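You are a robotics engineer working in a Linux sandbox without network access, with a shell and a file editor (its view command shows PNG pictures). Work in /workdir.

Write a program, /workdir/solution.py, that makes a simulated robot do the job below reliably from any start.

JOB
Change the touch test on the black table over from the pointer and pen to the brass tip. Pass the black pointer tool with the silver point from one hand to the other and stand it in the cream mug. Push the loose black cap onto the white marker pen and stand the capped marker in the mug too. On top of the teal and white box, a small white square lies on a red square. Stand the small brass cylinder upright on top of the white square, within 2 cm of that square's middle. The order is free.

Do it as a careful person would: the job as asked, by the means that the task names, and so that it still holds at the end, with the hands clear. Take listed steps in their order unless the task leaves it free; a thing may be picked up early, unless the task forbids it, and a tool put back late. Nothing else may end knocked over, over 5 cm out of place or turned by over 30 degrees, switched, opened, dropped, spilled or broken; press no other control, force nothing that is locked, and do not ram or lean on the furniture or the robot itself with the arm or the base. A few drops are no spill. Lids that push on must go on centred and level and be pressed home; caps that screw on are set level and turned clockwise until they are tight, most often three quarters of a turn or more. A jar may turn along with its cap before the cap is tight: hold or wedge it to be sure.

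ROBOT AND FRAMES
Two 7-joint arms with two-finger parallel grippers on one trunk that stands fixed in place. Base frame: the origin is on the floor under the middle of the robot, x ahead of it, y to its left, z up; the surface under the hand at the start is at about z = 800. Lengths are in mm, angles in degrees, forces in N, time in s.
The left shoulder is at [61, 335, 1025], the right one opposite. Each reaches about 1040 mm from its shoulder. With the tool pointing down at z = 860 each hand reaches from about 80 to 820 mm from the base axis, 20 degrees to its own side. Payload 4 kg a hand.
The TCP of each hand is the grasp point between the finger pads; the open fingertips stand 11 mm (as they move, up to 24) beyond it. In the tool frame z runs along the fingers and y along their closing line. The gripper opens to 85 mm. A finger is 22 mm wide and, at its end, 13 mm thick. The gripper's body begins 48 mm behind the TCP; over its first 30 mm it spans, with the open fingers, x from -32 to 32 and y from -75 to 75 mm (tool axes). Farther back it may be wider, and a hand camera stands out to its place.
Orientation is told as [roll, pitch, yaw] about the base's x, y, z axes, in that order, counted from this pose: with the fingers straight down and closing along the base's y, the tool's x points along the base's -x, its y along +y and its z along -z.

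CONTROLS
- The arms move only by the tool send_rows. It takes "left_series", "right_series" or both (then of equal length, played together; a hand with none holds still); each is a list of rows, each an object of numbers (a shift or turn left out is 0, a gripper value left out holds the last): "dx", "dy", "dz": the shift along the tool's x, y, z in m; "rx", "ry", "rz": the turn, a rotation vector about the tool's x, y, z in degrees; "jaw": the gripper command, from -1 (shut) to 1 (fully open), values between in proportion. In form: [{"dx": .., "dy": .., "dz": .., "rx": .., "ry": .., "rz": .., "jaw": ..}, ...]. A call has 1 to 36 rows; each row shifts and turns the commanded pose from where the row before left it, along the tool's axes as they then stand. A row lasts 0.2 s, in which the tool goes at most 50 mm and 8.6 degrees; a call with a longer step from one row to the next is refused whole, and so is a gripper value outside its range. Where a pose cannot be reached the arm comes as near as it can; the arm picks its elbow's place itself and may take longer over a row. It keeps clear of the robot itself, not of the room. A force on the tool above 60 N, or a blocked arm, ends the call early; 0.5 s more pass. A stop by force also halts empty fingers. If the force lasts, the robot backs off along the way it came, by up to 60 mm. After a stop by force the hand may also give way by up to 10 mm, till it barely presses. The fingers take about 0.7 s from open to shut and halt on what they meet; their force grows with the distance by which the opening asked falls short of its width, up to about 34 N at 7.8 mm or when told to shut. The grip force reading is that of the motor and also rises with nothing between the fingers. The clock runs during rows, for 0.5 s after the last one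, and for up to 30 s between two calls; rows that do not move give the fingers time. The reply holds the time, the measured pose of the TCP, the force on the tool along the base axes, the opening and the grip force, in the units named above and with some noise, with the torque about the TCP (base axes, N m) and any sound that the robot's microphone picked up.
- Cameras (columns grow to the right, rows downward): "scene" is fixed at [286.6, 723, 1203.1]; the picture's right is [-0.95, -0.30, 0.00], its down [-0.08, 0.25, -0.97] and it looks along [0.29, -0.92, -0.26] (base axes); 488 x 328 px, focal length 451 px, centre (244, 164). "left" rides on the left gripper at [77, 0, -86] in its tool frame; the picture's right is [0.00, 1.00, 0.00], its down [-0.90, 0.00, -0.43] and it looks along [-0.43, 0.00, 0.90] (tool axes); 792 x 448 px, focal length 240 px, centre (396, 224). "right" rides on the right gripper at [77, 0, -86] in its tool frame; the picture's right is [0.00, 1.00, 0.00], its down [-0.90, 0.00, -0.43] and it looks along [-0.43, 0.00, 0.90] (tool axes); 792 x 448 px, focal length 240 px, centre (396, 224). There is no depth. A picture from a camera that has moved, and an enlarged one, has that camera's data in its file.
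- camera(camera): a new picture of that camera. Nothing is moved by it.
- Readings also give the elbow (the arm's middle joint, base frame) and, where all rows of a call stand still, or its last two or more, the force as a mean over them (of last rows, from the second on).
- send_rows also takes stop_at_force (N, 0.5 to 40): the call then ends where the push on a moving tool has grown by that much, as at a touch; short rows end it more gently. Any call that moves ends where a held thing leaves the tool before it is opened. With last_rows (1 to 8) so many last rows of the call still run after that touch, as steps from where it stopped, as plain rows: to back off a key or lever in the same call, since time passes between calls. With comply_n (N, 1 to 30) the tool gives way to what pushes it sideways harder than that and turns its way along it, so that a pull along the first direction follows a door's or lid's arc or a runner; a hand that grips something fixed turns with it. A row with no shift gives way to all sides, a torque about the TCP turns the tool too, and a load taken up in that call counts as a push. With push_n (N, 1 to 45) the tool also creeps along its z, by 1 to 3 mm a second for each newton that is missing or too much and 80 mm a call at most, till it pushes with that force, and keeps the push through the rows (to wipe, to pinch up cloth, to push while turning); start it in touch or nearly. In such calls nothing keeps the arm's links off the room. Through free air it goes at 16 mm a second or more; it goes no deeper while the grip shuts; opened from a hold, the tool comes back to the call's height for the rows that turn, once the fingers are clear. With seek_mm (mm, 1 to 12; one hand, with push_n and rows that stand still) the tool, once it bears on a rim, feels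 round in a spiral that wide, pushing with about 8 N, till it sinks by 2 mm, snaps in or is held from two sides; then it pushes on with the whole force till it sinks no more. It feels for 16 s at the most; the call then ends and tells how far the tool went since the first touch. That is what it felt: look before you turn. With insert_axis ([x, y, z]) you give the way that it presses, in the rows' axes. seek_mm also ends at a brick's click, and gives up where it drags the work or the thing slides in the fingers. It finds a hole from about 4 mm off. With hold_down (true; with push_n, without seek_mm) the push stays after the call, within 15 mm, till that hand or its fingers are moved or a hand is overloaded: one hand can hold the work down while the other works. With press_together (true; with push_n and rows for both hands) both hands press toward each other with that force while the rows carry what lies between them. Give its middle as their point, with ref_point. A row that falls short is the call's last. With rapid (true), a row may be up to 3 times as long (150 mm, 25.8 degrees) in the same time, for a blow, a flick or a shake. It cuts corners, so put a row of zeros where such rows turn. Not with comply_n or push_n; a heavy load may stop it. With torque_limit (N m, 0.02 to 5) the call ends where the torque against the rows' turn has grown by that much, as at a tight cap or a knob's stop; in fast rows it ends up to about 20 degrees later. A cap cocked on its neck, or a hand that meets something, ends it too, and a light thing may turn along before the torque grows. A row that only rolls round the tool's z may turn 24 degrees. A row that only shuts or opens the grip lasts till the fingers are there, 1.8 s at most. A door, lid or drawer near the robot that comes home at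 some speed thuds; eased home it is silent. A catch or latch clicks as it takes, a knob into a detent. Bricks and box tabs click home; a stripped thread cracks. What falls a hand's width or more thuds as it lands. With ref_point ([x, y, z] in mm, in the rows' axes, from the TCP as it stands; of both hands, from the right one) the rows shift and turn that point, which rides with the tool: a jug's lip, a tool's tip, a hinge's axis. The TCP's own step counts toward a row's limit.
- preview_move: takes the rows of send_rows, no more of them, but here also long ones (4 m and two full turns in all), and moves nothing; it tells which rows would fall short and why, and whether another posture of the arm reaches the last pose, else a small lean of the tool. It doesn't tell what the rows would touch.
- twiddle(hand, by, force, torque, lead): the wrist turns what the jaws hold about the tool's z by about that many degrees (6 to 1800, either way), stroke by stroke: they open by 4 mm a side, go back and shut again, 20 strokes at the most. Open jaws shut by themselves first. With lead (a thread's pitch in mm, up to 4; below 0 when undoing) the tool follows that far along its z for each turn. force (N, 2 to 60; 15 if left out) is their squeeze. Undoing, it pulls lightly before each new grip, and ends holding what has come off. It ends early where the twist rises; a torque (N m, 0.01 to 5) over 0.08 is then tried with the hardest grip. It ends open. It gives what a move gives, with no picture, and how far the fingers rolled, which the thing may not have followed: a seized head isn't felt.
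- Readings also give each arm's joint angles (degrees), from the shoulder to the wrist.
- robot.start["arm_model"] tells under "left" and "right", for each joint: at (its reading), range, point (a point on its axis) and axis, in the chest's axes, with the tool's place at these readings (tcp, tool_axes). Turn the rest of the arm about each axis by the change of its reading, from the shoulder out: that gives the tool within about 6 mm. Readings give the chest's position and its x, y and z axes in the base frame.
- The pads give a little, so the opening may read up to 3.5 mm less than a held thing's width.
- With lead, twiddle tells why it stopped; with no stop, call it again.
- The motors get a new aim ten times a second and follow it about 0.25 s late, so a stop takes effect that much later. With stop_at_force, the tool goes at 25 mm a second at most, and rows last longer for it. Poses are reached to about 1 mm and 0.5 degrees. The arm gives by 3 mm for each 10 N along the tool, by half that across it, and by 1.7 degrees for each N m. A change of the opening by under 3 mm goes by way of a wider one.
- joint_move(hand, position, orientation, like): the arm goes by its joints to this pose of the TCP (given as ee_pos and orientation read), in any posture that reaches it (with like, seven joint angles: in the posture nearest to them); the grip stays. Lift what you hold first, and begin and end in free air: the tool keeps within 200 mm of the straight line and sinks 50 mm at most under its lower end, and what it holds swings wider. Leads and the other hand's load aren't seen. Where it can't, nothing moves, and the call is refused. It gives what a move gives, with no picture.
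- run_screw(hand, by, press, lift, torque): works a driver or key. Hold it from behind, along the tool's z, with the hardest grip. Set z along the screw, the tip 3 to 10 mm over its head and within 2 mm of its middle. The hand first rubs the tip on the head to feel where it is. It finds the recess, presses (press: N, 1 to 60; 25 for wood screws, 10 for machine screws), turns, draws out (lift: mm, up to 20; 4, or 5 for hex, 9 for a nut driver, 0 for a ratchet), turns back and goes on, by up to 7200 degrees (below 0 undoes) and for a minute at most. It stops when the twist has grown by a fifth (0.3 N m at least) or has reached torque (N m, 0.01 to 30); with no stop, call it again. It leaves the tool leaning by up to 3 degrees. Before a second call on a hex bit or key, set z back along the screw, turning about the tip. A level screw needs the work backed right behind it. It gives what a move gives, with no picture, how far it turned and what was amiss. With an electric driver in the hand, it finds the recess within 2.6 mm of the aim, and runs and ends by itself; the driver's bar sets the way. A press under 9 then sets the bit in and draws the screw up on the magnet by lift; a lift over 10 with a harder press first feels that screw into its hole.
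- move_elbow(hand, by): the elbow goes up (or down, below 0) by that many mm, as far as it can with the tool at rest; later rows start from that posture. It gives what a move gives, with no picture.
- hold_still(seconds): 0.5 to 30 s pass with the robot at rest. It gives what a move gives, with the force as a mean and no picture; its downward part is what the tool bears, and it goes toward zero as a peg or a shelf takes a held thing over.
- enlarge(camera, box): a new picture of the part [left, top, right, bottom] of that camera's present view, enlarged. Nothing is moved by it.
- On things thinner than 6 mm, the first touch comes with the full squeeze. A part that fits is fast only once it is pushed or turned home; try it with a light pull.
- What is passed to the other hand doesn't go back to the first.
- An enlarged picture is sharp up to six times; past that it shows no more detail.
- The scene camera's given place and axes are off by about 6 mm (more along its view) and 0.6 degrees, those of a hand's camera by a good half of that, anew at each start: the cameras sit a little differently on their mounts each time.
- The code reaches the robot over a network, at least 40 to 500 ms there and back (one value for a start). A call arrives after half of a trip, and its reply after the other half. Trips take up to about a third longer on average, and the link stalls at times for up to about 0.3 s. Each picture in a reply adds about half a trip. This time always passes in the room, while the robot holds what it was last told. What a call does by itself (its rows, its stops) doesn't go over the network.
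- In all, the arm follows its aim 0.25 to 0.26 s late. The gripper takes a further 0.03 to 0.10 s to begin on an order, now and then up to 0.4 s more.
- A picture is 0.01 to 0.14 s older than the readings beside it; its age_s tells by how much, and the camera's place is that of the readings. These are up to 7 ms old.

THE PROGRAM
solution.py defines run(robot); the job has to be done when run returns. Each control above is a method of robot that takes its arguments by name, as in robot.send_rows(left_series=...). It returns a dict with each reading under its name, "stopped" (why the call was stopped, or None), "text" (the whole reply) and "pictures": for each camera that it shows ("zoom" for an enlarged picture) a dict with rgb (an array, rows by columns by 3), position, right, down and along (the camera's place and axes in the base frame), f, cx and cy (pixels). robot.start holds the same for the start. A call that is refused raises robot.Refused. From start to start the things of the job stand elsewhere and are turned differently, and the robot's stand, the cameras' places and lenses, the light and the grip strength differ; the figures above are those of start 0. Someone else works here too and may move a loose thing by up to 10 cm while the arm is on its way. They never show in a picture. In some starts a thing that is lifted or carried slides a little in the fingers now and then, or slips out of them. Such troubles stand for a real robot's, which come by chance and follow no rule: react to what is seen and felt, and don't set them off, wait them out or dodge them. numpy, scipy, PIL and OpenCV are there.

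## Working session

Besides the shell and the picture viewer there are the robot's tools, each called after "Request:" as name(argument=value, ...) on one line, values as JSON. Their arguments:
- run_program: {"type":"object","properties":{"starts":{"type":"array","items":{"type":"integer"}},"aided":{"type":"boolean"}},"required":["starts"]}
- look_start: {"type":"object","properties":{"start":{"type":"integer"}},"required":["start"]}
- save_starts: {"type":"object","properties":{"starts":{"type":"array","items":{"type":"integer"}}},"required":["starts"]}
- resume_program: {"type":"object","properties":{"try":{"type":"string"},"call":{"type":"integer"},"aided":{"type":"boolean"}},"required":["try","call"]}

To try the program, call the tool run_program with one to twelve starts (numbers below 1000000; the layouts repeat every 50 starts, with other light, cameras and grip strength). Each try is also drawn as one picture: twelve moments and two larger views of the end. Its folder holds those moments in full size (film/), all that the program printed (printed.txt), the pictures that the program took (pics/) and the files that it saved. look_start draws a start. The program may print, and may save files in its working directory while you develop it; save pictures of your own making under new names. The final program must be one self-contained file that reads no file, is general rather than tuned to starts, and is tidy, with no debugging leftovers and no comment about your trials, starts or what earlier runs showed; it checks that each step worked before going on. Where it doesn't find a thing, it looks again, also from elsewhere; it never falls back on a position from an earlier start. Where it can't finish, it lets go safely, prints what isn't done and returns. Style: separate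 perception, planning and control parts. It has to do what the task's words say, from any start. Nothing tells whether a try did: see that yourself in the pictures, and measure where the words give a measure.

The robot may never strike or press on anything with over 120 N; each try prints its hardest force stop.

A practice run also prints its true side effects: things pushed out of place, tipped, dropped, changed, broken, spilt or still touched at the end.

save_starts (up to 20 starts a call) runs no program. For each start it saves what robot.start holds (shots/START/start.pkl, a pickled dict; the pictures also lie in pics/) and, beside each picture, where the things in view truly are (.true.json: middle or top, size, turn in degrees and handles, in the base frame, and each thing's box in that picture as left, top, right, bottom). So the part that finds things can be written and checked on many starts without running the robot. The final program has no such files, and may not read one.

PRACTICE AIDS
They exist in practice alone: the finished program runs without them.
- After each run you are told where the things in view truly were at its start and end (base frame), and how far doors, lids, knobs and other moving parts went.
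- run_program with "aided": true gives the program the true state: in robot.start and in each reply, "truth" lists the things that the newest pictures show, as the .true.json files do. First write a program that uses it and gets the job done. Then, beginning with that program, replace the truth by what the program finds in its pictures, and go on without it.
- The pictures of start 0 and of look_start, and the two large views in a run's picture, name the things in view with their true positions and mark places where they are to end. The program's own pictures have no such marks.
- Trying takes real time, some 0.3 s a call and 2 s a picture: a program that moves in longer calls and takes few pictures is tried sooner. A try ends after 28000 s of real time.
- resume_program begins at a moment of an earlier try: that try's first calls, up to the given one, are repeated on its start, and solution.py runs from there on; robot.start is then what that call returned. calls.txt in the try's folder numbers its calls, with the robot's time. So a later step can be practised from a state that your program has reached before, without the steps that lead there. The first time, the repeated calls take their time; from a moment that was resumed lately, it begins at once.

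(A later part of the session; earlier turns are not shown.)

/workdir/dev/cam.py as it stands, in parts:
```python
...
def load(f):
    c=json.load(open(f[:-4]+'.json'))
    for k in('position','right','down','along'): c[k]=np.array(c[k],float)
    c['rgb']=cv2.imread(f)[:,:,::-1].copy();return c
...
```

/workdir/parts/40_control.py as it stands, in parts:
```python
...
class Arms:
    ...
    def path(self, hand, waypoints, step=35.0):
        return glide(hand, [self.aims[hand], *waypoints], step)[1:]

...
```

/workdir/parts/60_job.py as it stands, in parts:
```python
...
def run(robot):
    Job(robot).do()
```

View /workdir/start0/pics/000_scene.png

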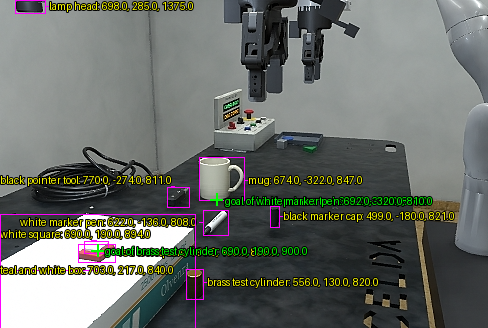

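```bash
cd /workdir; cat parts/22_shapes.py parts/24_fit.py
```

```text
# --- what the things look like ---------------------------------------------------------

def ring(z, radius, facing, weight=1.0, count=16):
    """Outline samples (point, tangent, two face normals, weight) of a rim about the z axis."""
    radial = heading(np.arange(count) * 360.0 / count)
    return [(radius * n + z * Z, np.cross(Z, n), n, facing * Z, weight) for n in radial]


def face_ring(z, radius, facing, weight=1.0, count=16):
    """Outline samples of a circle that lies in an end face and shows only from that end."""
    return [(point, tangent, face, face, weight) for point, tangent, _, face, _ in ring(z, radius, facing, count=count)]


def edge(start, end, normals, count, weight=1.0):
    """Outline samples of the straight edge between two faces."""
    start, end = np.array(start, float), np.array(end, float)
    return [(start + (end - start) * (k + 0.5) / count, unit(end - start), *normals, weight) for k in range(count)]


def lid(half_x, half_y, count):
    """Outline samples of a rectangular top face at z = 0."""
    corners = [(half_x, half_y, 0), (-half_x, half_y, 0), (-half_x, -half_y, 0), (half_x, -half_y, 0)]
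    return [s for a, b in zip(corners, corners[1:] + corners[:1]) for s in edge(a, b, (Z, Z), count)]


def slab(half, top, bottom, weight):
    """Outline samples of a square slab, whose far edges show only from well above."""
    samples = []
    for out in heading(np.arange(0, 360, 90)):
        across = np.cross(Z, out)
        start, end = half * (out - across), half * (out + across)
        samples += edge(start + top * Z, end + top * Z, (out + Z, out + Z), 6, weight)
        samples += edge(start + bottom * Z, end + bottom * Z, (out, out), 6, weight)
        samples += edge(end + top * Z, end + bottom * Z, (out, across), 2, weight * (top - bottom) / half)
    return samples


def flanks(z0, r0, z1, r1, count, weight=1.0):
    """Samples (z, radius, slope, side, weight) of the two flanks of a cylinder or cone."""
    return [(z0 + (z1 - z0) * t, r0 + (r1 - r0) * t, (r1 - r0) / (z1 - z0), side, weight)
            for t in (np.arange(count) + 0.5) / count for side in (-1, 1)]


def on_axis(tint, *distances):
    return [(tint, (0, 0, z)) for z in distances]


def pointer_body():
    """Edges of the pointer's chamfered body and of the screws in its face."""
    section = np.array([(11, 8.5, 0), (7.5, 12, 0), (-7.5, 12, 0), (-11, 8.5, 0),
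                        (-11, -8.5, 0), (-7.5, -12, 0), (7.5, -12, 0), (11, -8.5, 0)], float)
    normals = unit(np.cross(np.roll(section, -1, 0) - section, Z))
    samples = [(point, tangent, -Z, -Z, weight) for point, tangent, _, _, weight in lid(7.5, 8.5, 3)]
    for k, corner in enumerate(section):
        following, normal = section[(k + 1) % 8], normals[k]
        samples += edge(corner + 3.5 * Z, corner + 66.5 * Z, (normals[k - 1], normal), 6, 0.7)
        samples += edge(corner + 3.5 * Z, following + 3.5 * Z, (normal - Z, normal), 2, 0.7)
        samples += edge(corner + 66.5 * Z, following + 66.5 * Z, (normal + Z, normal), 2, 0.5)
    face = turn(Y, 90)[:3, :3]
    for z in (14.5, 49.5):
        samples += [(face @ p + (11, 0, z), face @ t, X, X, w) for p, t, _, _, w in ring(0, 3.4, 1, 0.7, 6)]
    return samples


def ramp(value, zero, one):
    return np.clip((value - zero) / (one - zero), 0.0, 1.0)


TINTS = {
    "dark": lambda r, g, b: ramp(g, 190, 130) * ramp((r - b) / (r + b + 40), 0.25, 0.15),
    "white": lambda r, g, b: ramp(np.minimum(g, b + 40), 90, 150),
    "steel": lambda r, g, b: ramp(np.minimum(g, b + 20), 60, 120),
    "brass": lambda r, g, b: np.maximum(ramp((np.minimum(r, 1.2 * g) - b) / (r + b + 30), 0.08, 0.22),
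                                        0.7 * ramp(np.minimum(r, g), 190, 220)),
    "red": lambda r, g, b: ramp(r - np.maximum(g, b), 8, 30),
}


class Shape:
    """A thing's outline and colours in its own frame; z runs from its back end to its front end."""

    def __init__(self, name, length, radius, edges, limbs=(), tints=(), rests=(), solids=None):
        self.name, self.length, self.radius, self.rests = name, length, radius, rests
        self.points, self.tangents, self.normal_a, self.normal_b, self.weights = map(np.array, zip(*edges))
        self.limbs = np.array(limbs, float).reshape(-1, 5)
        self.tints = {name: np.array([p for t, p in tints if t == name], float) for name in sorted({t for t, _ in tints})}
        self.solids = solids or [(0.0, length, radius)]
        self.reversal = make_pose(length * Z) @ turn(X, 180)

    def middle(self, pose):
        return along(pose, self.length / 2)

    def part(self, z0, z1):
        """The same shape with only the outline between two stations."""
        part, kept = copy.copy(self), (z0 <= self.points[:, 2]) & (self.points[:, 2] <= z1)
        for name in ("points", "tangents", "normal_a", "normal_b", "weights"):
            setattr(part, name, getattr(self, name)[kept])
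        part.limbs = self.limbs[(z0 <= self.limbs[:, 0]) & (self.limbs[:, 0] <= z1)]
        return part

    def outline(self, eyes):
        """Points, tangents and weights of the outline as seen from each eye (own frame)."""
        n = len(eyes)
        seen = [eyes @ normal.T > np.sum(normal * self.points, -1) for normal in (self.normal_a, self.normal_b)]
        z, radius, slope, side, weight = self.limbs.T
        cosine = (radius + slope * (eyes[:, 2:] - z)) / (np.hypot(eyes[:, :1], eyes[:, 1:2]) + 1e-6)
        radial = heading(bearing(eyes)[:, None] + side * np.degrees(np.arccos(np.clip(cosine, -1, 1))))
        points = np.concatenate([np.tile(self.points, (n, 1, 1)), radial * radius[:, None] + z[:, None] * Z], 1)
        tangents = np.concatenate([np.tile(self.tangents, (n, 1, 1)), radial * slope[:, None] + Z], 1)
        weights = np.concatenate([(seen[0] | seen[1]) * self.weights, (np.abs(cosine) < 1) * weight], 1)
        return points, tangents, weights


@dataclass
class Rest:
    """A way to rest: the pose over the origin of the support, and how its look repeats with yaw."""
    pose: np.ndarray
    level: float
    period: float


def lying(length, radius, period=360):
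    return Rest(make_pose((-length / 2, 0, radius), turn(Y, 90)[:3, :3] @ turn(Z, 180)[:3, :3]), radius, period)


def standing(length):
    return Rest(make_pose((0, 0, length), WORKING_AXES), length, 0)


def flat(height, period):
    return Rest(make_pose((0, 0, height)), height, period)


MUG_BORE, MUG_DEPTH = 35.5, 87.0
BARREL_END = 100.0
BARREL_EDGES = ring(0, 5.5, -1, 0.5) + ring(12.5, 8.3, 0) + ring(BARREL_END, 8.3, 0)
BARREL_LIMBS = flanks(4, 7.8, 12, 7.8, 2) + flanks(13, 8.5, 99, 8.5, 10)
BARREL_TINTS = on_axis("white", 22, 28, 34, 56, 78, 84, 90) + on_axis("dark", 3, 110)

POINTER = Shape("pointer", 118.0, 12.0, pointer_body() + ring(78.5, 7.5, 0, 0.5, 12),
                flanks(70, 8, 78, 8, 2) + flanks(80, 4, 99.5, 4, 4, 1.5) + flanks(99.5, 4, 118, 0.9, 4, 1.5),
                on_axis("dark", 4, 26, 32, 38, 60) + on_axis("steel", 76, 88, 94, 100, 106),
                [lying(118, 11)], [(0, 70, 12.5), (70, 79, 8), (79, 118, 4)])
MARKER = Shape("marker", 129.0, 8.5, BARREL_EDGES + ring(122, 3, 1, 0.5, 8) + face_ring(BARREL_END, 6.3, 1, 0.5),
               BARREL_LIMBS + flanks(102, 6.3, 115.5, 6.3, 4, 1.5) + flanks(115.5, 6.3, 122, 3, 2, 1.5)
               + flanks(122, 1.7, 129, 0.8, 2), BARREL_TINTS, [lying(129, 8.5)], [(0, 100, 8.5), (100, 129, 6)])
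CAPPED = Shape("capped marker", 142.0, 9.0, BARREL_EDGES + ring(142, 9, 1),
               BARREL_LIMBS + flanks(102, 9.1, 141, 9.1, 7, 1.5), BARREL_TINTS + on_axis("dark", 106, 120, 130, 138),
               [lying(142, 8.8)])
CAP = Shape("cap", 42.0, 9.1, ring(0, 9.0, -1, 1.0, 24) + ring(42, 9.1, 1, 0.7, 24) + face_ring(42, 6.3, 1, 0.7),
            flanks(1, 9.1, 42, 9.1, 12, 1.5), on_axis("dark", 2, 14, 28, 40), [standing(42), lying(42, 9.1, 180)])
BRASS = Shape("brass cylinder", 40.0, 12.5, ring(0, 12.3, -1, 1.0, 24) + ring(40, 12.3, 1, 0.7, 24),
              flanks(1, 12.5, 39, 12.5, 6), on_axis("brass", 1, 8, 16, 24, 32), [standing(40), lying(40, 12.5, 180)])
MUG = Shape("mug", 95.0, 39.5, ring(0, 39.5, -1, 1.0, 36) + ring(0, 35.7, -1, 0.5, 36), flanks(5, 39.5, 85, 39, 6),
            [("white", 37.5 * n) for n in heading(np.arange(0, 360, 30))], [standing(95)])
BOX = Shape("box", 0.0, 200.0, lid(111, 165, 16),
            tints=[("white", (x, y, 0)) for x in (-100, 0, 100) for y in (-150, -75, 75, 150)], rests=[flat(80, 180)])
WHITE_SQUARE = Shape("white square", 0.0, 28.0, slab(12.4, 0, -5, 0.6) + slab(19.8, -5, -17, 1.0),  # on the red one
                     tints=[("red", (x, y, -5)) for x in (-16.5, -8, 8, 16.5) for y in (-16.5, -8, 8, 16.5)
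                            if max(abs(x), abs(y)) > 8], rests=[flat(17, 90)])

# --- fitting shapes to pictures --------------------------------------------------------

def edge_field(rgb, sharp):
    """Edge direction (as cosine and sine of twice its angle) times a saturating strength; sharp leaves out soft shading."""
    image = blur(np.sqrt(rgb.astype(np.float32) + 15), 0.8)
    image -= sharp * blur(image, 3.0)
    grey = image.mean(-1, keepdims=True)
    image = np.concatenate([grey, 0.35 * (image - grey)], -1)
    gx, gy = cv2.Sobel(image, cv2.CV_32F, 1, 0) / 8, cv2.Sobel(image, cv2.CV_32F, 0, 1) / 8
    xx, yy, xy = (gx * gx).sum(-1), (gy * gy).sum(-1), (gx * gy).sum(-1)
    strength = np.sqrt(xx + yy) + 1e-6
    usual = np.median(strength[rgb.any(-1)]) if rgb.any() else 0.0
    floor = 0.7 * blur(strength, 4.0) + 1.2 * usual + 0.005
    return np.stack([xx - yy, 2 * xy], -1) / (strength * (strength + floor))[..., None]


def doubled(du, dv):
    """Cosine and sine of twice the angle of the normal to the direction (du, dv)."""
    return np.stack([dv * dv - du * du, -2 * du * dv], -1) / (du * du + dv * dv + 1e-12)[..., None]


def tint_of(name, rgb):
    return TINTS[name](*np.moveaxis(rgb.astype(np.float32), -1, 0))


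def view_score(shape, poses, view, grain, tinted=True, sharp=False, evenly=False):
    """How well one view shows the shape at each pose, from 0 to about 1.

    With sharp, soft shading does not count; with evenly, one half of the outline does not make up for the other.
    """
    eyes = apply(inverse(poses), [view.eye])
    own, tangents, weights = shape.outline(eyes[:, 0])
    weights = weights * np.linalg.norm(np.cross(tangents, unit(own - eyes)), axis=-1)
    points = apply(poses, own)
    pixels = view.project(points)
    steps = view.project(points + 0.5 * tangents @ np.swapaxes(poses[:, :3, :3], 1, 2)) - pixels
    level = int(np.clip(np.round(np.log2(grain / view.pixel_size(points[:, 0].mean(0)))), 0, 4))
    fits = np.sum(sample(view.edges(level, sharp), pixels / 2 ** level) * doubled(steps[..., 0], steps[..., 1]), -1)
    shown = weights * view.shows(points)

    def mean_fit(part):
        return np.sum(part * shown * fits, -1) / np.maximum(np.sum(part * shown, -1), 0.6 * np.sum(part * weights, -1) + 1e-6)

    score = mean_fit(1.0)
    if evenly:
        across = np.cross(eyes, Z)
        halves = [np.sum((own - shape.length / 2 * Z) * way, -1) > 0 for way in (across, np.cross(eyes, across))]
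        score = 0.4 * score + 0.6 * np.min([mean_fit(part) for half in halves for part in (half, ~half)], 0)
    for name, spots in shape.tints.items() if tinted else ():
        spots = apply(poses, spots)
        clear = view.shows(spots)
        match = np.sum(clear * tint_of(name, sample(view.rgb, view.project(spots))), -1)
        score = score * (0.3 + 0.7 * (match + 0.1) / (clear.sum(-1) + 0.1))
    return score


def view_scores(shape, poses, views, grain, holder=None, **options):
    """Scores by view and pose; with a holder the poses are meant in that hand's tool frame."""
    parts = np.array_split(poses, 1 + len(poses) * len(shape.points) // 40000)
    return np.array([np.concatenate([view_score(shape, view.hands[holder][0] @ part if holder else part, view, grain, **options)
                                     for part in parts]) for view in views])


def by_better_views(shape, views, **options):
    """A scorer of poses that passes over the worse half of many views, in which the thing may be hidden."""
    def score(poses, grain):
        scores = np.sort(view_scores(shape, poses, views, grain, **options), 0)
        return scores[-max(2, (len(views) + 1) // 2):].mean(0)
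    return score


def by_all_views(shape, views, **options):
    """A scorer of poses for which a chance likeness in one view counts for little."""
    def score(poses, grain):
        scores = view_scores(shape, poses, views, grain, **options)
        return (scores.mean(0) + scores.min(0)) / 2
    return score


def refine(scorer, pose, pivot, motions, reach, finest, count=3, pull=0.0):
    """The best (pose, score) within reach of a pose, searched from coarse to fine.

    Each row of motions is a shift and a turn about the pivot for one mm of one freedom. The first
    grid has count steps each way; pull is the score that is given up for straying as far as the reach.
    """
    motions = np.array(motions, float)
    centres = np.zeros((1, len(motions)))
    step = reach / count
    while True:
        offsets = np.stack(grid(*[np.arange(-count, count + 1.0) * step] * len(motions)), -1)
        trials = np.unique((centres[:, None] + offsets).reshape(-1, len(motions)).round(3), axis=0)
        poses = shifted(turned_about(pose, pivot, trials @ motions[:, 3:]), trials @ motions[:, :3])
        scores = scorer(poses, max(0.6 * step, finest))
        order = np.argsort(pull * np.linalg.norm(trials, axis=1) / reach - scores)
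        if step <= finest:
            return poses[order[0]], float(scores[order[0]])
        centres, step, count = trials[order[:4]], step / 2, 1


def shift_along(axis):
    return [*axis, 0, 0, 0]


def turn_about(axis, lever):
    return [0, 0, 0, *np.degrees(axis / lever)]


def best_fit(fits):
    return max(fits, key=lambda fit: fit[1], default=(None, 0.0))


def views_of(shape, pose, views, most=6):
    """The views that show a thing best."""
    points = apply(pose, shape.points)
    shares = [view.shows(points).mean() for view in views]
    showing = [view for view, share in zip(views, shares) if share > max(0.4, 0.65 * max(shares))]
    return sorted(showing, key=lambda view: view.pixel_size(points[0]))[:most]


def fit_resting(shape, pose, views, reach=6.0, finest=0.5):
    """Refine the pose of a thing that rests on a level support."""
    views = views_of(shape, pose, views)
    if not views:
        return pose, 0.0
    motions = [shift_along(X), shift_along(Y)]
    if shape.length == 0 or abs(pose[2, 2]) < 0.9:
        motions.append(turn_about(Z, max(shape.length / 2, shape.radius)))
    faint = shape is CAP    # it is as dark as the table, and its highlights mislead a coarse search
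    scorer = by_better_views(shape, views, sharp=faint, evenly=faint)
    return refine(scorer, pose, shape.middle(pose), motions, reach, finest, int(np.ceil(reach)) if faint else 3)


def fit_held(shape, grip, views, holder):
    """Refine the pose of a thing in a tool frame; between the pads it can slide and swivel, and little else."""
    lever = max(0.4 * shape.length, 35.0)
    free = [shift_along(X), shift_along(Z), turn_about(Y, lever)]
    slight = [shift_along(Y), turn_about(np.cross(Y, grip[:3, 2]), lever)]
    scorer = by_better_views(shape, views, tinted=False, sharp=True, holder=holder)
    starts = [grip] + [refine(scorer, grip, 15 * Z, free, reach, 1.5, pull=0.002 * reach)[0] for reach in (6.0, 12.0, 24.0)]
    fits = [refine(scorer, start, 15 * Z, free + slight, 1.0, 0.5, 1) for start in starts]
    return max(fits, key=lambda fit: fit[1] - 0.002 * distance_between(fit[0], grip))


def slide_along(shape, pose, view, least):
    """How far along its own axis a thing lies from a pose; zero unless the view clearly shows otherwise."""
    slides = np.arange(-100.0, 101.0)
    poses = np.concatenate([shifted(pose, by * pose[:3, 1]) @ make_pose(np.outer(slides, Z)) for by in (-1, 0, 1)])
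    scores = view_scores(shape, poses, [view], 0.7)[0].reshape(3, -1).max(0) - 0.06 * ramp(np.abs(slides), 0, 15)
    return slides[scores.argmax()] if scores.max() > least - 0.06 else 0.0


def disc(centre, radius, step):
    x, y = grid(*[np.arange(-(radius // step), radius // step + 1) * step] * 2)
    return (centre + np.outer(x, X) + np.outer(y, Y))[np.hypot(x, y) <= radius]


def fit_in_mug(shape, mug, views, front_down):
    """The best (pose, score) of a thing that stands on the mug's floor; its upper end is looked for first."""
    feet, crossings = disc(along(mug, MUG_DEPTH), MUG_BORE - 3, 10), disc(mug[:3, 3], MUG_BORE - shape.radius + 1, 1.5)
    down = unit(feet[:, None] - crossings)
    poses = make_pose(feet[:, None] - shape.length * down, rotation(swing(down)) @ WORKING_AXES).reshape(-1, 4, 4)
    poses = np.concatenate([poses @ turn(Z, roll) for roll in ((0, 22, 45, 68) if shape is POINTER else (0,))])
    poses, top = (poses, 0.0) if front_down else (poses @ shape.reversal, shape.length)
    upper_end = by_all_views(shape.part(top - 26, top + 26), views, tinted=False)
    poses = poses[np.argsort(-upper_end(poses, 1.0))[:300]]
    whole, fits = by_all_views(shape, views), []
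    for pose in poses[np.argsort(-whole(poses, 1.0))[:4]]:
        motions = [shift_along(X), shift_along(Y), turn_about(X, 50), turn_about(Y, 50), turn_about(pose[:3, 2], 8)]
        fits.append(refine(whole, pose, along(pose, top), motions, 2.0, 0.5, 1))
    return best_fit(fits)


def propose(shape, rest, views, area, support, count):
    """Likely poses of a resting thing, by matching its top view to level maps of the views."""
    step = 1.0 if shape is CAP and rest.period else 2.0
    count = round(count * 2 / step)
    margin = max(shape.length / 2 if rest.period else 0, shape.radius) + 3 * step
    half = int(margin / step)
    points = level_grid(np.add(area, np.array([-1, 1, -1, 1]) * half * step), support + rest.level, step)
    maps, cover = 0.0, 0.0
    for view in views:
        shrink = int(np.clip(np.log2(step / view.pixel_size(points.mean((0, 1)))), 0, 2))
        rgb = sample(blur(view.rgb, 0.5 * 2 ** shrink), view.project(points))
        seen = cv2.erode(view.shows(points).astype(np.float32), np.ones((3, 3), np.uint8))[..., None]
        maps = maps + seen * np.dstack([edge_field(rgb, step < 2)] + [tint_of(name, rgb) for name in shape.tints])
        cover = cover + seen
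    size = [fft.next_fast_len(n, real=True) for n in points.shape[:2]]
    spectra = fft.rfft2(np.moveaxis(blur((maps / (cover + 0.5)).astype(np.float32), 0.6), -1, 0), size)

    def respond(channel, spots, weights):
        kernel = np.zeros((2 * half + 1, 2 * half + 1), np.float32)
        np.add.at(kernel, tuple(half - np.round(spots[:, :2] / step).astype(int).T), weights)
        return fft.irfft2(spectra[channel] * fft.rfft2(kernel, size), size)[2 * half:len(points), 2 * half:len(points[0])]

    spots, tangents, weights = (a[0] for a in shape.outline(apply(inverse(rest.pose), [1000 * Z])))
    yaws = np.arange(0, rest.period, np.degrees(3 * step / margin)) if rest.period else [0.0]
    responses = []
    for yaw in yaws:
        pose = turn(Z, yaw) @ rest.pose
        direction = tangents @ pose[:3, :3].T
        wanted = doubled(direction[:, 1], direction[:, 0]) * (weights / weights.sum())[:, None]
        response = sum(respond(k, apply(pose, spots), wanted[:, k]) for k in (0, 1))
        for k, tinted in enumerate(shape.tints.values()):
            response = response * (0.1 + respond(2 + k, apply(pose, tinted), 1 / len(tinted)))
        responses.append(response)
    best, best_yaw = np.max(responses, 0).astype(np.float32), np.argmax(responses, 0)
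    poses = []
    for _ in range(count):
        i, j = np.unravel_index(best.argmax(), best.shape)
        place = points[i + half, j + half] - rest.level * Z
        poses.append(make_pose(place) @ turn(Z, yaws[best_yaw[i, j]]) @ rest.pose)
        cv2.circle(best, (int(j), int(i)), int(max(12, shape.length / 5) / step), -1.0, -1)
    return poses


def search(shape, views, area, support=TABLE_Z, count=8):
    """Candidates (pose, score) for a thing that rests in any of its ways within an area."""
    return [fit_resting(shape, pose, views, finest=1.0)
            for rest in shape.rests for pose in propose(shape, rest, views, area, support, count)]


def around(point, reach):
    return point[0] - reach, point[0] + reach, point[1] - reach, point[1] + reach


def way_round(shape, pose, before):
    """The likelier pose of a thing whose ends look alike: it keeps its direction or topples away from its foot."""
    if before is None:
        return pose
    ahead = along(before, 200) - shape.middle(pose)
    return pose if pose[:3, 2] @ ahead > 0 else pose @ shape.reversal


def shows_mouth(cap, view):
    """Whether the cap's front end is a dark hollow within a lighter rim."""
    def brightness(*radii):
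        spots = np.vstack([radius * heading(np.arange(0, 360, 15)) for radius in radii]) + CAP.length * Z
        return np.median(sample(view.rgb, view.project(apply(cap, spots))).mean(-1))

    return brightness(1.5, 3.0, 4.5) < 0.7 * brightness(7.3, 7.9)


def handle_bearing(mug, views):
    """The direction in which the mug's handle stands out."""
    bearings = np.arange(0, 360, 5.0)
    arch = [(52, 78), (62, 75), (69, 66), (72, 52), (66, 36)]
    foot = along(mug, MUG.length)
    points = np.stack([foot + r * heading(bearings) + z * Z for r, z in arch], 1)
    votes, cover = 0.0, 1.0
    for view in views:
        seen = view.shows(points)
        votes = votes + np.sum(seen * (1 - tint_of("white", sample(view.rgb, view.project(points)))), -1)
        cover = cover + seen.sum(-1)
    darkness = (votes + 0.5) / cover
    return bearings[np.argmin(darkness + 0.5 * (np.roll(darkness, 1) + np.roll(darkness, -1)))]
```

```bash
cd /workdir; ls runs/023_start23/pics | grep -v json | tr '\n' ' ' | cut -c1-1500; echo; sed -n '215,232p' runs/023_start23/calls.txt | cut -c1-150; cat dev/mont.py; cat parts/20_view.py | head -90
```

```text
000_left.png 000_right.png 000_scene.png 002_left.png 003_right.png 006_left.png 007_right.png 009_left.png 010_right.png 017_right.png 018_zoom.png 023_right.png 032_left.png 033_right.png 034_zoom.png 035_zoom.png 053_left.png 054_right.png 055_zoom.png 056_zoom.png 057_zoom.png 058_zoom.png 065_right.png 073_right.png 074_zoom.png 078_right.png 079_zoom.png 085_left.png 086_zoom.png 103_right.png 104_zoom.png 108_right.png 109_zoom.png 115_left.png 116_zoom.png 129_right.png 130_zoom.png 131_zoom.png 134_right.png 135_zoom.png 140_right.png 149_left.png 150_right.png 151_zoom.png 152_zoom.png 153_zoom.png 154_zoom.png 206_right.png 215_left.png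 216_zoom.png 230_left.png 231_right.png 232_zoom.png 233_zoom.png 234_zoom.png 235_zoom.png 247_left.png 248_zoom.png 251_left.png 252_zoom.png 253_zoom.png 254_zoom.png 257_left.png 258_zoom.png 259_zoom.png 260_zoom.png 264_left.png 265_zoom.png 266_zoom.png 267_zoom.png 270_left.png 271_zoom.png 272_zoom.png 273_zoom.png 277_left.png 278_zoom.png 281_left.png 282_zoom.png 285_left.png 286_zoom.png 287_zoom.png 290_left.png 294_left.png 295_zoom.png 296_zoom.png 299_left.png 300_zoom.png 301_zoom.png 302_zoom.png 305_left.png 306_zoom.png 307_zoom.png 311_left.png 312_zoom.png 313_zoom.png 316_left.png 317_zoom.png 318_zoom.png 319_zoom.png 330_left.png 331_zoom.png 332_zoom.png 333_zoom.png 336_left.png 337_zoom.png 338_zoom.png 339_zoom.png 355_left.png 356_zoom.png 357_zoom.png 391_left.png 392_zoom.png 393_zoom.png 427_left.pn

215 376.9 s enlarge
216 378.1 s preview_move
217 380.0 s send_rows
218 380.3 s camera
219 383.1 s enlarge
220 383.5 s enlarge
221 384.0 s enlarge
222 384.8 s preview_move
223 387.2 s send_rows
224 387.4 s camera
225 387.8 s enlarge
226 390.2 s enlarge
227 390.7 s enlarge
228 392.5 s preview_move
229 395.3 s send_rows
230 395.5 s camera
231 395.9 s enlarge
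232 398.4 s enlarge
import sys,cv2,numpy as np
def mont(files,cols,out,scale=1.0,label=True):
    ims=[cv2.imread(f) if isinstance(f,str) else f for f in files]
    h=max(i.shape[0] for i in ims);w=max(i.shape[1] for i in ims)
    rows=(len(ims)+cols-1)//cols
    M=np.zeros((rows*h,cols*w,3),np.uint8)
    for k,i in enumerate(ims):
        r,c=divmod(k,cols);M[r*h:r*h+i.shape[0],c*w:c*w+i.shape[1]]=i
        if label and isinstance(files[k],str): cv2.putText(M,files[k][-28:],(c*w+3,r*h+14),0,0.45,(0,255,255),1)
    if scale!=1: M=cv2.resize(M,None,fx=scale,fy=scale,interpolation=cv2.INTER_AREA if scale<1 else cv2.INTER_CUBIC)
    cv2.imwrite(out,M)
if __name__=='__main__':
    mont(sys.argv[4:],int(sys.argv[2]),sys.argv[1],float(sys.argv[3]))
# ======================================================================================
# Perception
# ======================================================================================

class View:
    """One picture with its camera, and where the hands were when it was taken."""

    def __init__(self, picture, hand, hands):
        self.rgb = np.ascontiguousarray(picture["rgb"], np.uint8)
        self.f, self.cx, self.cy = picture["f"], picture["cx"], picture["cy"]
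        axes = np.column_stack([picture["right"], picture["down"], picture["along"]])
        self.given = make_pose(picture["position"], Rotation.from_matrix(axes).as_matrix())
        self.hand, self.hands = hand, hands
        self._edges = {}
        self.correct(np.eye(4))

    def correct(self, mount_error):
        self.pose = self.given @ mount_error
        self.eye = self.pose[:3, 3]
        self._depth = None

    def project(self, points):
        """Pixel indices of points; those behind the camera land far outside the picture."""
        p = (points - self.eye) @ self.pose[:3, :3]
        depth = np.maximum(p[..., 2:], 1e-2)
        return (self.f * p[..., :2] / depth + (self.cx - 0.5, self.cy - 0.5)).astype(np.float32)

    def on_level(self, pixels, z):
        """Where the rays through these pixels meet the height z."""
        flat = (np.asarray(pixels, float) + 0.5 - (self.cx, self.cy)) / self.f
        rays = np.concatenate([flat, np.ones_like(flat[..., :1])], -1) @ self.pose[:3, :3].T
        return self.eye + rays * (z - self.eye[2]) / rays[..., 2:]

    def pixel_size(self, point):
        return max(self.depth_of(point), 1.0) / self.f

    def edges(self, level, sharp):
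        """The edge field at a scale that is halved this many times; thin lines survive in it."""
        if (level, sharp) not in self._edges:
            if level > 1:
                field = 1.4 * cv2.pyrDown(self.edges(level - 1, sharp))
            else:
                field = edge_field(cv2.pyrDown(self.rgb) if level else self.rgb, sharp)
            self._edges[level, sharp] = field
        return self._edges[level, sharp]

    def depth_of(self, points):
        return (points - self.eye) @ self.pose[:3, 2]

    def shows(self, points):
        """Whether points lie in the picture, neither hidden by a hand nor seen close against one."""
        if self._depth is None:
            self._depth = np.full(self.rgb.shape[:2], 1e4, np.float32)
            parts = [apply(tool, box_corners(low - 0.8, high + 0.8))
                     for tool, opening in self.hands.values() for low, high in hand_boxes(opening)]
            for corners in sorted(parts, key=lambda part: -self.depth_of(part).mean()):
                depths = self.depth_of(corners)
                if np.sum(depths > 5) >= 3:
                    pixels = self.project(corners[depths > 5]).round().astype(np.int32)
                    cv2.fillConvexPoly(self._depth, cv2.convexHull(pixels), float(depths.mean()))
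            self._depth[[0, 1, -2, -1]] = self._depth[:, [0, 1, -2, -1]] = 0
        return sample(self._depth, self.project(points), cv2.INTER_NEAREST) > np.abs(self.depth_of(points)) + 25


def sample(image, pixels, method=cv2.INTER_LINEAR):
    """Interpolated image values at pixel indices of any shape; zero outside."""
    flat = pixels.reshape(-1, 2)
    rows = np.concatenate([flat, np.zeros((-len(flat) % 256, 2), np.float32)]).reshape(-1, 256, 2)
    values = cv2.remap(image, rows, None, method)
    return values.reshape((-1,) + image.shape[2:])[:len(flat)].reshape(pixels.shape[:-1] + image.shape[2:])


def level_grid(area, z, step):
    """Points of a level map over area = (x0, x1, y0, y1); rows go along x, columns along y."""
    x, y = np.meshgrid(np.arange(area[0], area[1], step), np.arange(area[2], area[3], step), indexing="ij")
    return np.stack([x, y, np.full(x.shape, z)], -1)


def blur(image, sigma):
    return cv2.GaussianBlur(image, (0, 0), sigma)


# --- calibration of the hand cameras on the table's mottling ---------------------------

def table_pattern(view, points):
    """The table's mottling as a level map, and where that map is valid."""
    pixels = view.project(points)
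    grey = np.log(sample(view.rgb, pixels).astype(np.float32).mean(-1) + 10)
    valid = view.shows(points) & (grey < np.log(170))
    valid &= (view.eye[2] - points[..., 2]) > 0.55 * np.linalg.norm(points - view.eye, axis=-1)
```

```bash
cd /workdir; cat > dev/v_top.py <<'EOF'
import sys,json,cv2,numpy as np
sys.path.insert(0,'dev')
out=sys.argv[1]; files=sys.argv[2:]
x,y=np.meshgrid(np.arange(1250,50,-2.0),np.arange(1200,-1300,-2.0),indexing='ij')
P=np.stack([x,y,np.full(x.shape,800.)],-1)
acc=np.zeros(x.shape+(3,));W=np.zeros(x.shape)
for f in files:
    j=json.load(open(f.replace('.png','.json')));im=cv2.imread(f)
    R=np.column_stack([j['right'],j['down'],j['along']]);p=(P-j['position'])@R
    d=np.maximum(p[...,2],1e-2);u=j['f']*p[...,0]/d+j['cx'];v=j['f']*p[...,1]/d+j['cy']
    ok=(u>0)&(v>0)&(u<im.shape[1]-1)&(v<im.shape[0]-1)
    w=ok/np.linalg.norm(P-j['position'],axis=-1)**6
    acc+=w[...,None]*cv2.remap(im,u.astype('f'),v.astype('f'),1);W+=w
M=(acc/(W[...,None]+1e-40)).astype(np.uint8)
M=(255*(M/255.)**.7).astype(np.uint8)
for yy in range(-1200,1201,200):
    c=int((1200-yy)/2);cv2.line(M,(c,0),(c,600),(0,160,160),1);cv2.putText(M,str(yy),(c+2,12),0,.4,(0,255,255))
for xx in range(200,1201,200):
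    r=int((1250-xx)/2);cv2.line(M,(0,r),(1250,r),(0,160,160),1);cv2.putText(M,str(xx),(2,r-2),0,.4,(0,255,255))
cv2.imwrite(out,M)
EOF
R=runs/023_start23/pics; head -c 600 $R/251_left.json; python3 dev/v_top.py /tmp/top.png $R/{002_left,003_right,006_left,007_right,009_left,010_right,251_left,277_left,285_left,330_left,336_left,355_left}.png
```

```text
{"position": [525.3, 260.1, 1027.8], "right": [-0.5015, -0.8649, -0.0197], "down": [-0.7506, 0.4238, 0.5068], "along": [-0.43, 0.2689, -0.8618], "f": 240.0, "cx": 396.0, "cy": 224.0, "age_s": 0.031}
```

View /tmp/top.png

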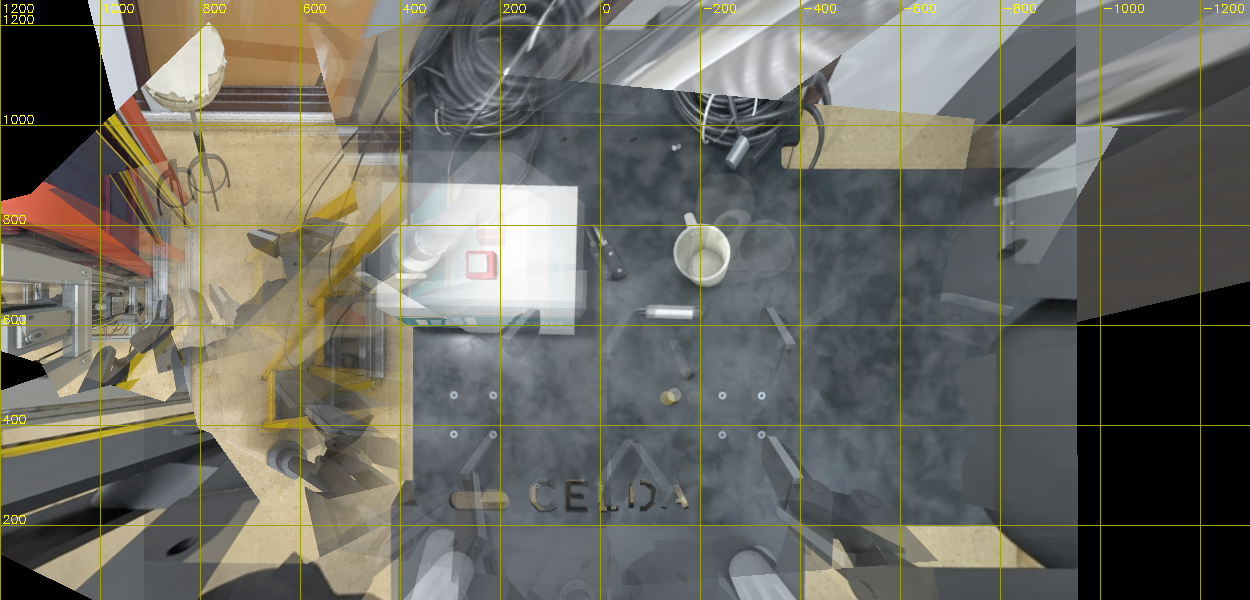

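```bash
cd /workdir; R=runs/023_start23/pics; python3 dev/mont.py /tmp/m.png 3 0.6 $R/{109_zoom,116_zoom,151_zoom,152_zoom,153_zoom,154_zoom}.png; ls runs/023_start23/film | head -20
```

```text
00_0s.png
01_54s.png
02_78s.png
03_105s.png
04_137s.png
05_176s.png
06_226s.png
07_282s.png
08_351s.png
09_443s.png
10_550s.png
11_663s.png
```

View /tmp/m.png

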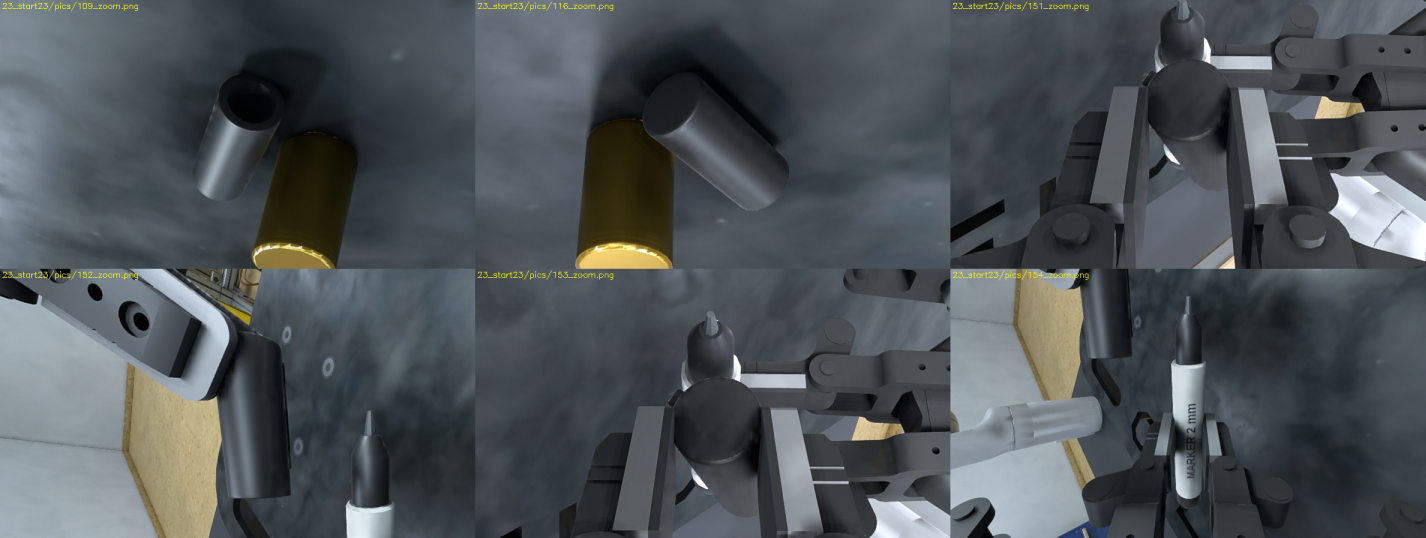

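```bash
cd /workdir; python3 - <<'EOF'
import json,glob,cv2,numpy as np,subprocess
seen={}
for s in range(30):
    for f in glob.glob(f'shots/{s}/pics/*.true.json'):
        j=json.load(open(f)); j=j if isinstance(j,list) else j.get('things',j)
        for t in j:
            if t['name'].startswith('teal'):
                seen.setdefault((round(t['centre'][0]),round(t['centre'][1]),round(t['yaw'])),set()).add(s)
print(seen)
ims=[]
for k in sorted(seen)[::max(1,len(seen)//3)][:3]+[sorted(seen)[-1]]:
    s=min(seen[k]); print(k,s)
    subprocess.run(['python3','dev/v_top.py','/tmp/t.png',f'shots/{s}/pics/000_left.png',f'shots/{s}/pics/000_right.png'])
    im=cv2.imread('/tmp/t.png')
    x0,x1,y0,y1=k[0]-500,k[0]+330,k[1]-980,k[1]+158
    cv2.rectangle(im,(int((1200-y1)/2),int((1250-x1)/2)),(int((1200-y0)/2),int((1250-x0)/2)),(0,0,255),1)
    ims.append(im[:,280:1080])
cv2.imwrite('/tmp/m.png',cv2.resize(np.vstack([np.hstack(ims[:2]),np.hstack(ims[2:4])]),None,fx=.8,fy=.8,interpolation=cv2.INTER_AREA))
EOF
```

```text
{(703, 217, -1): {0}, (703, 267, -1): {1, 12, 28, 6}, (653, 217, -1): {2, 7, 9, 15, 16, 19, 20, 21, 24, 26, 29}, (653, 267, -1): {17, 3, 14, 25}}
(653, 217, -1) 2
(653, 267, -1) 3
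(703, 217, -1) 0
(703, 267, -1) 1
```

View /tmp/m.png

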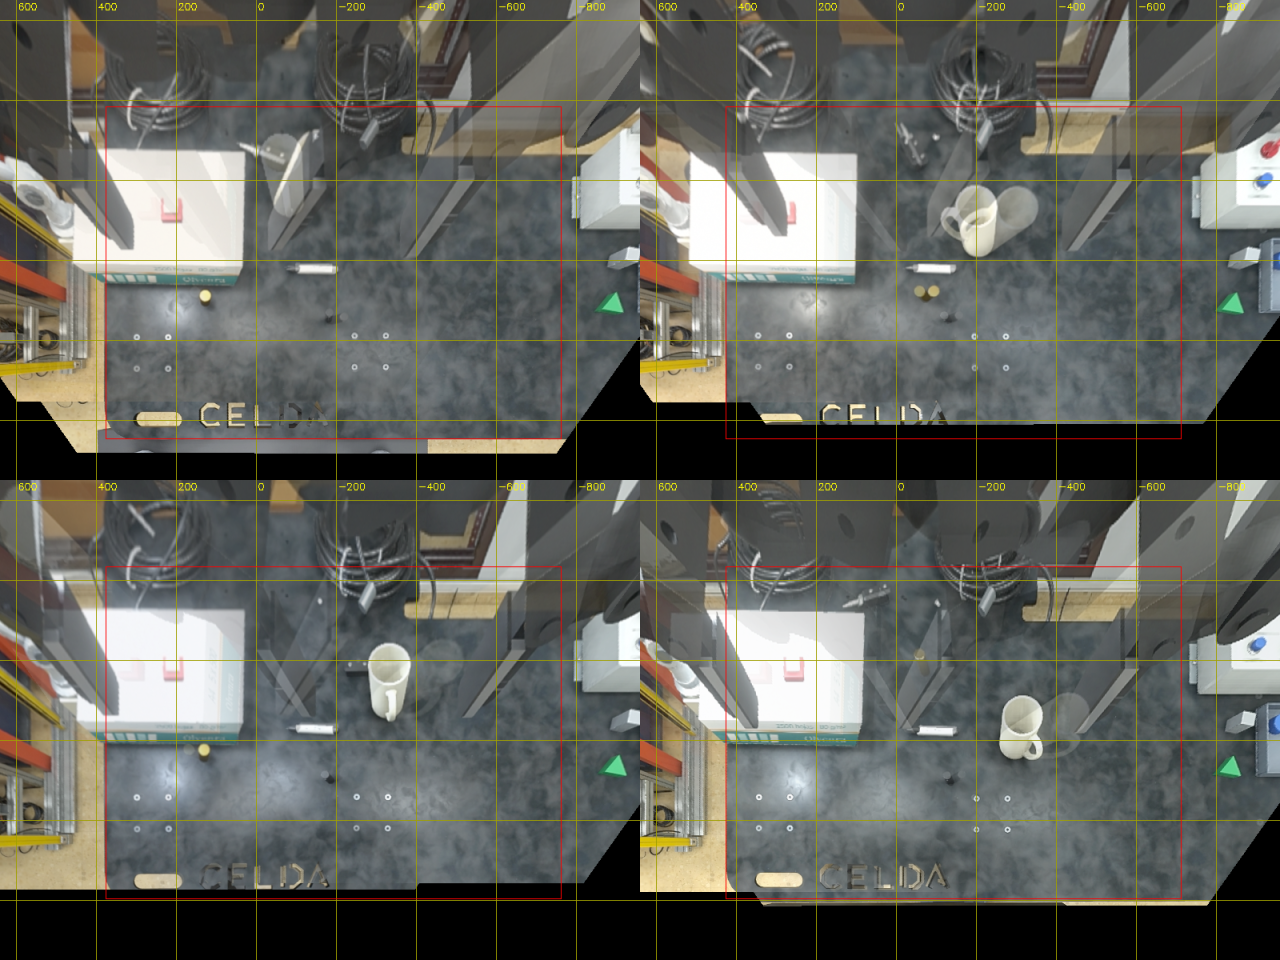

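```bash
cd /workdir; cat runs/*/log.txt 2>/dev/null | grep -o "stopped in row [0-9]* ([a-z]* hand): [a-zA-Z ,']*" | sed 's/.*hand): //' | sort | uniq -c; cat dev/ed.py; cat dev/s_cap.py; cat dev/build.sh; rm -rf dev/parts_023; cp -r parts dev/parts_023
```

```text
    258 the force on the tool changed by as much as was asked
     21 the force on the tool passed its limit at 
     40 the held thing left the tool
def sub(f,a,b):
    f='/workdir/parts/'+f;s=open(f).read();assert s.count(a)==1,(f,a[:60],s.count(a));open(f,'w').write(s.replace(a,b))
def between(f,a,b,new):
    """replace from the start of a up to (not including) b"""
    f='/workdir/parts/'+f;s=open(f).read();assert s.count(a)==1,(f,a,s.count(a));i=s.index(a);j=len(s) if b is None else s.index(b,i+len(a));open(f,'w').write(s[:i]+new+s[j:])

_sl = Job.second_look
def _second(self, shape, fit, views):
    r = _sl(self, shape, fit, views); _log('   second', shape.name, shape.middle(fit[0]), f'{fit[1]:.2f} -> {r[1]:.2f}'); return r
Job.second_look = _second
def _do(self):
    self.take_stock()
    for n in range(4):
      try:
        hand = self.pick(CAP, lambda: self.ways_to_take(CAP, HANDS, lambda _: ANYHOW[CAP]))
        t = self.arms.tool(hand)
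        self.arms.move(hand, [turned_about(shifted(t, 20 * Z), t[:3, 3], 35 * unit(t[:3, 1] * (1, 1, 0)) * (1 if t[2,0] < 0.3 else -1))])
        self.arms.set_opening(hand, 40); self.arms.set_opening(hand, 0); self.note_losses()
        self.find(CAP)
        b = self.scene.poses[CAP]
        self.find_cap_mouth()
        _log('MOUTH', round(float(bearing(b[:3, 2]))), round(float(bearing(self.scene.poses[CAP][:3, 2]))))
      except Trouble as e: _log('T', e)
    self.go_home('left'); self.go_home('right')
Job.do = _do
#!/bin/bash
cd /workdir
if [ "$1" = final ]; then cat parts/*.py > solution.py; else cat parts/*.py dev/debug.py $1 > solution.py; fi
python3 -m pyflakes solution.py 2>/dev/null | head; python3 -c "import ast;ast.parse(open('solution.py').read())"; wc -l solution.py
```

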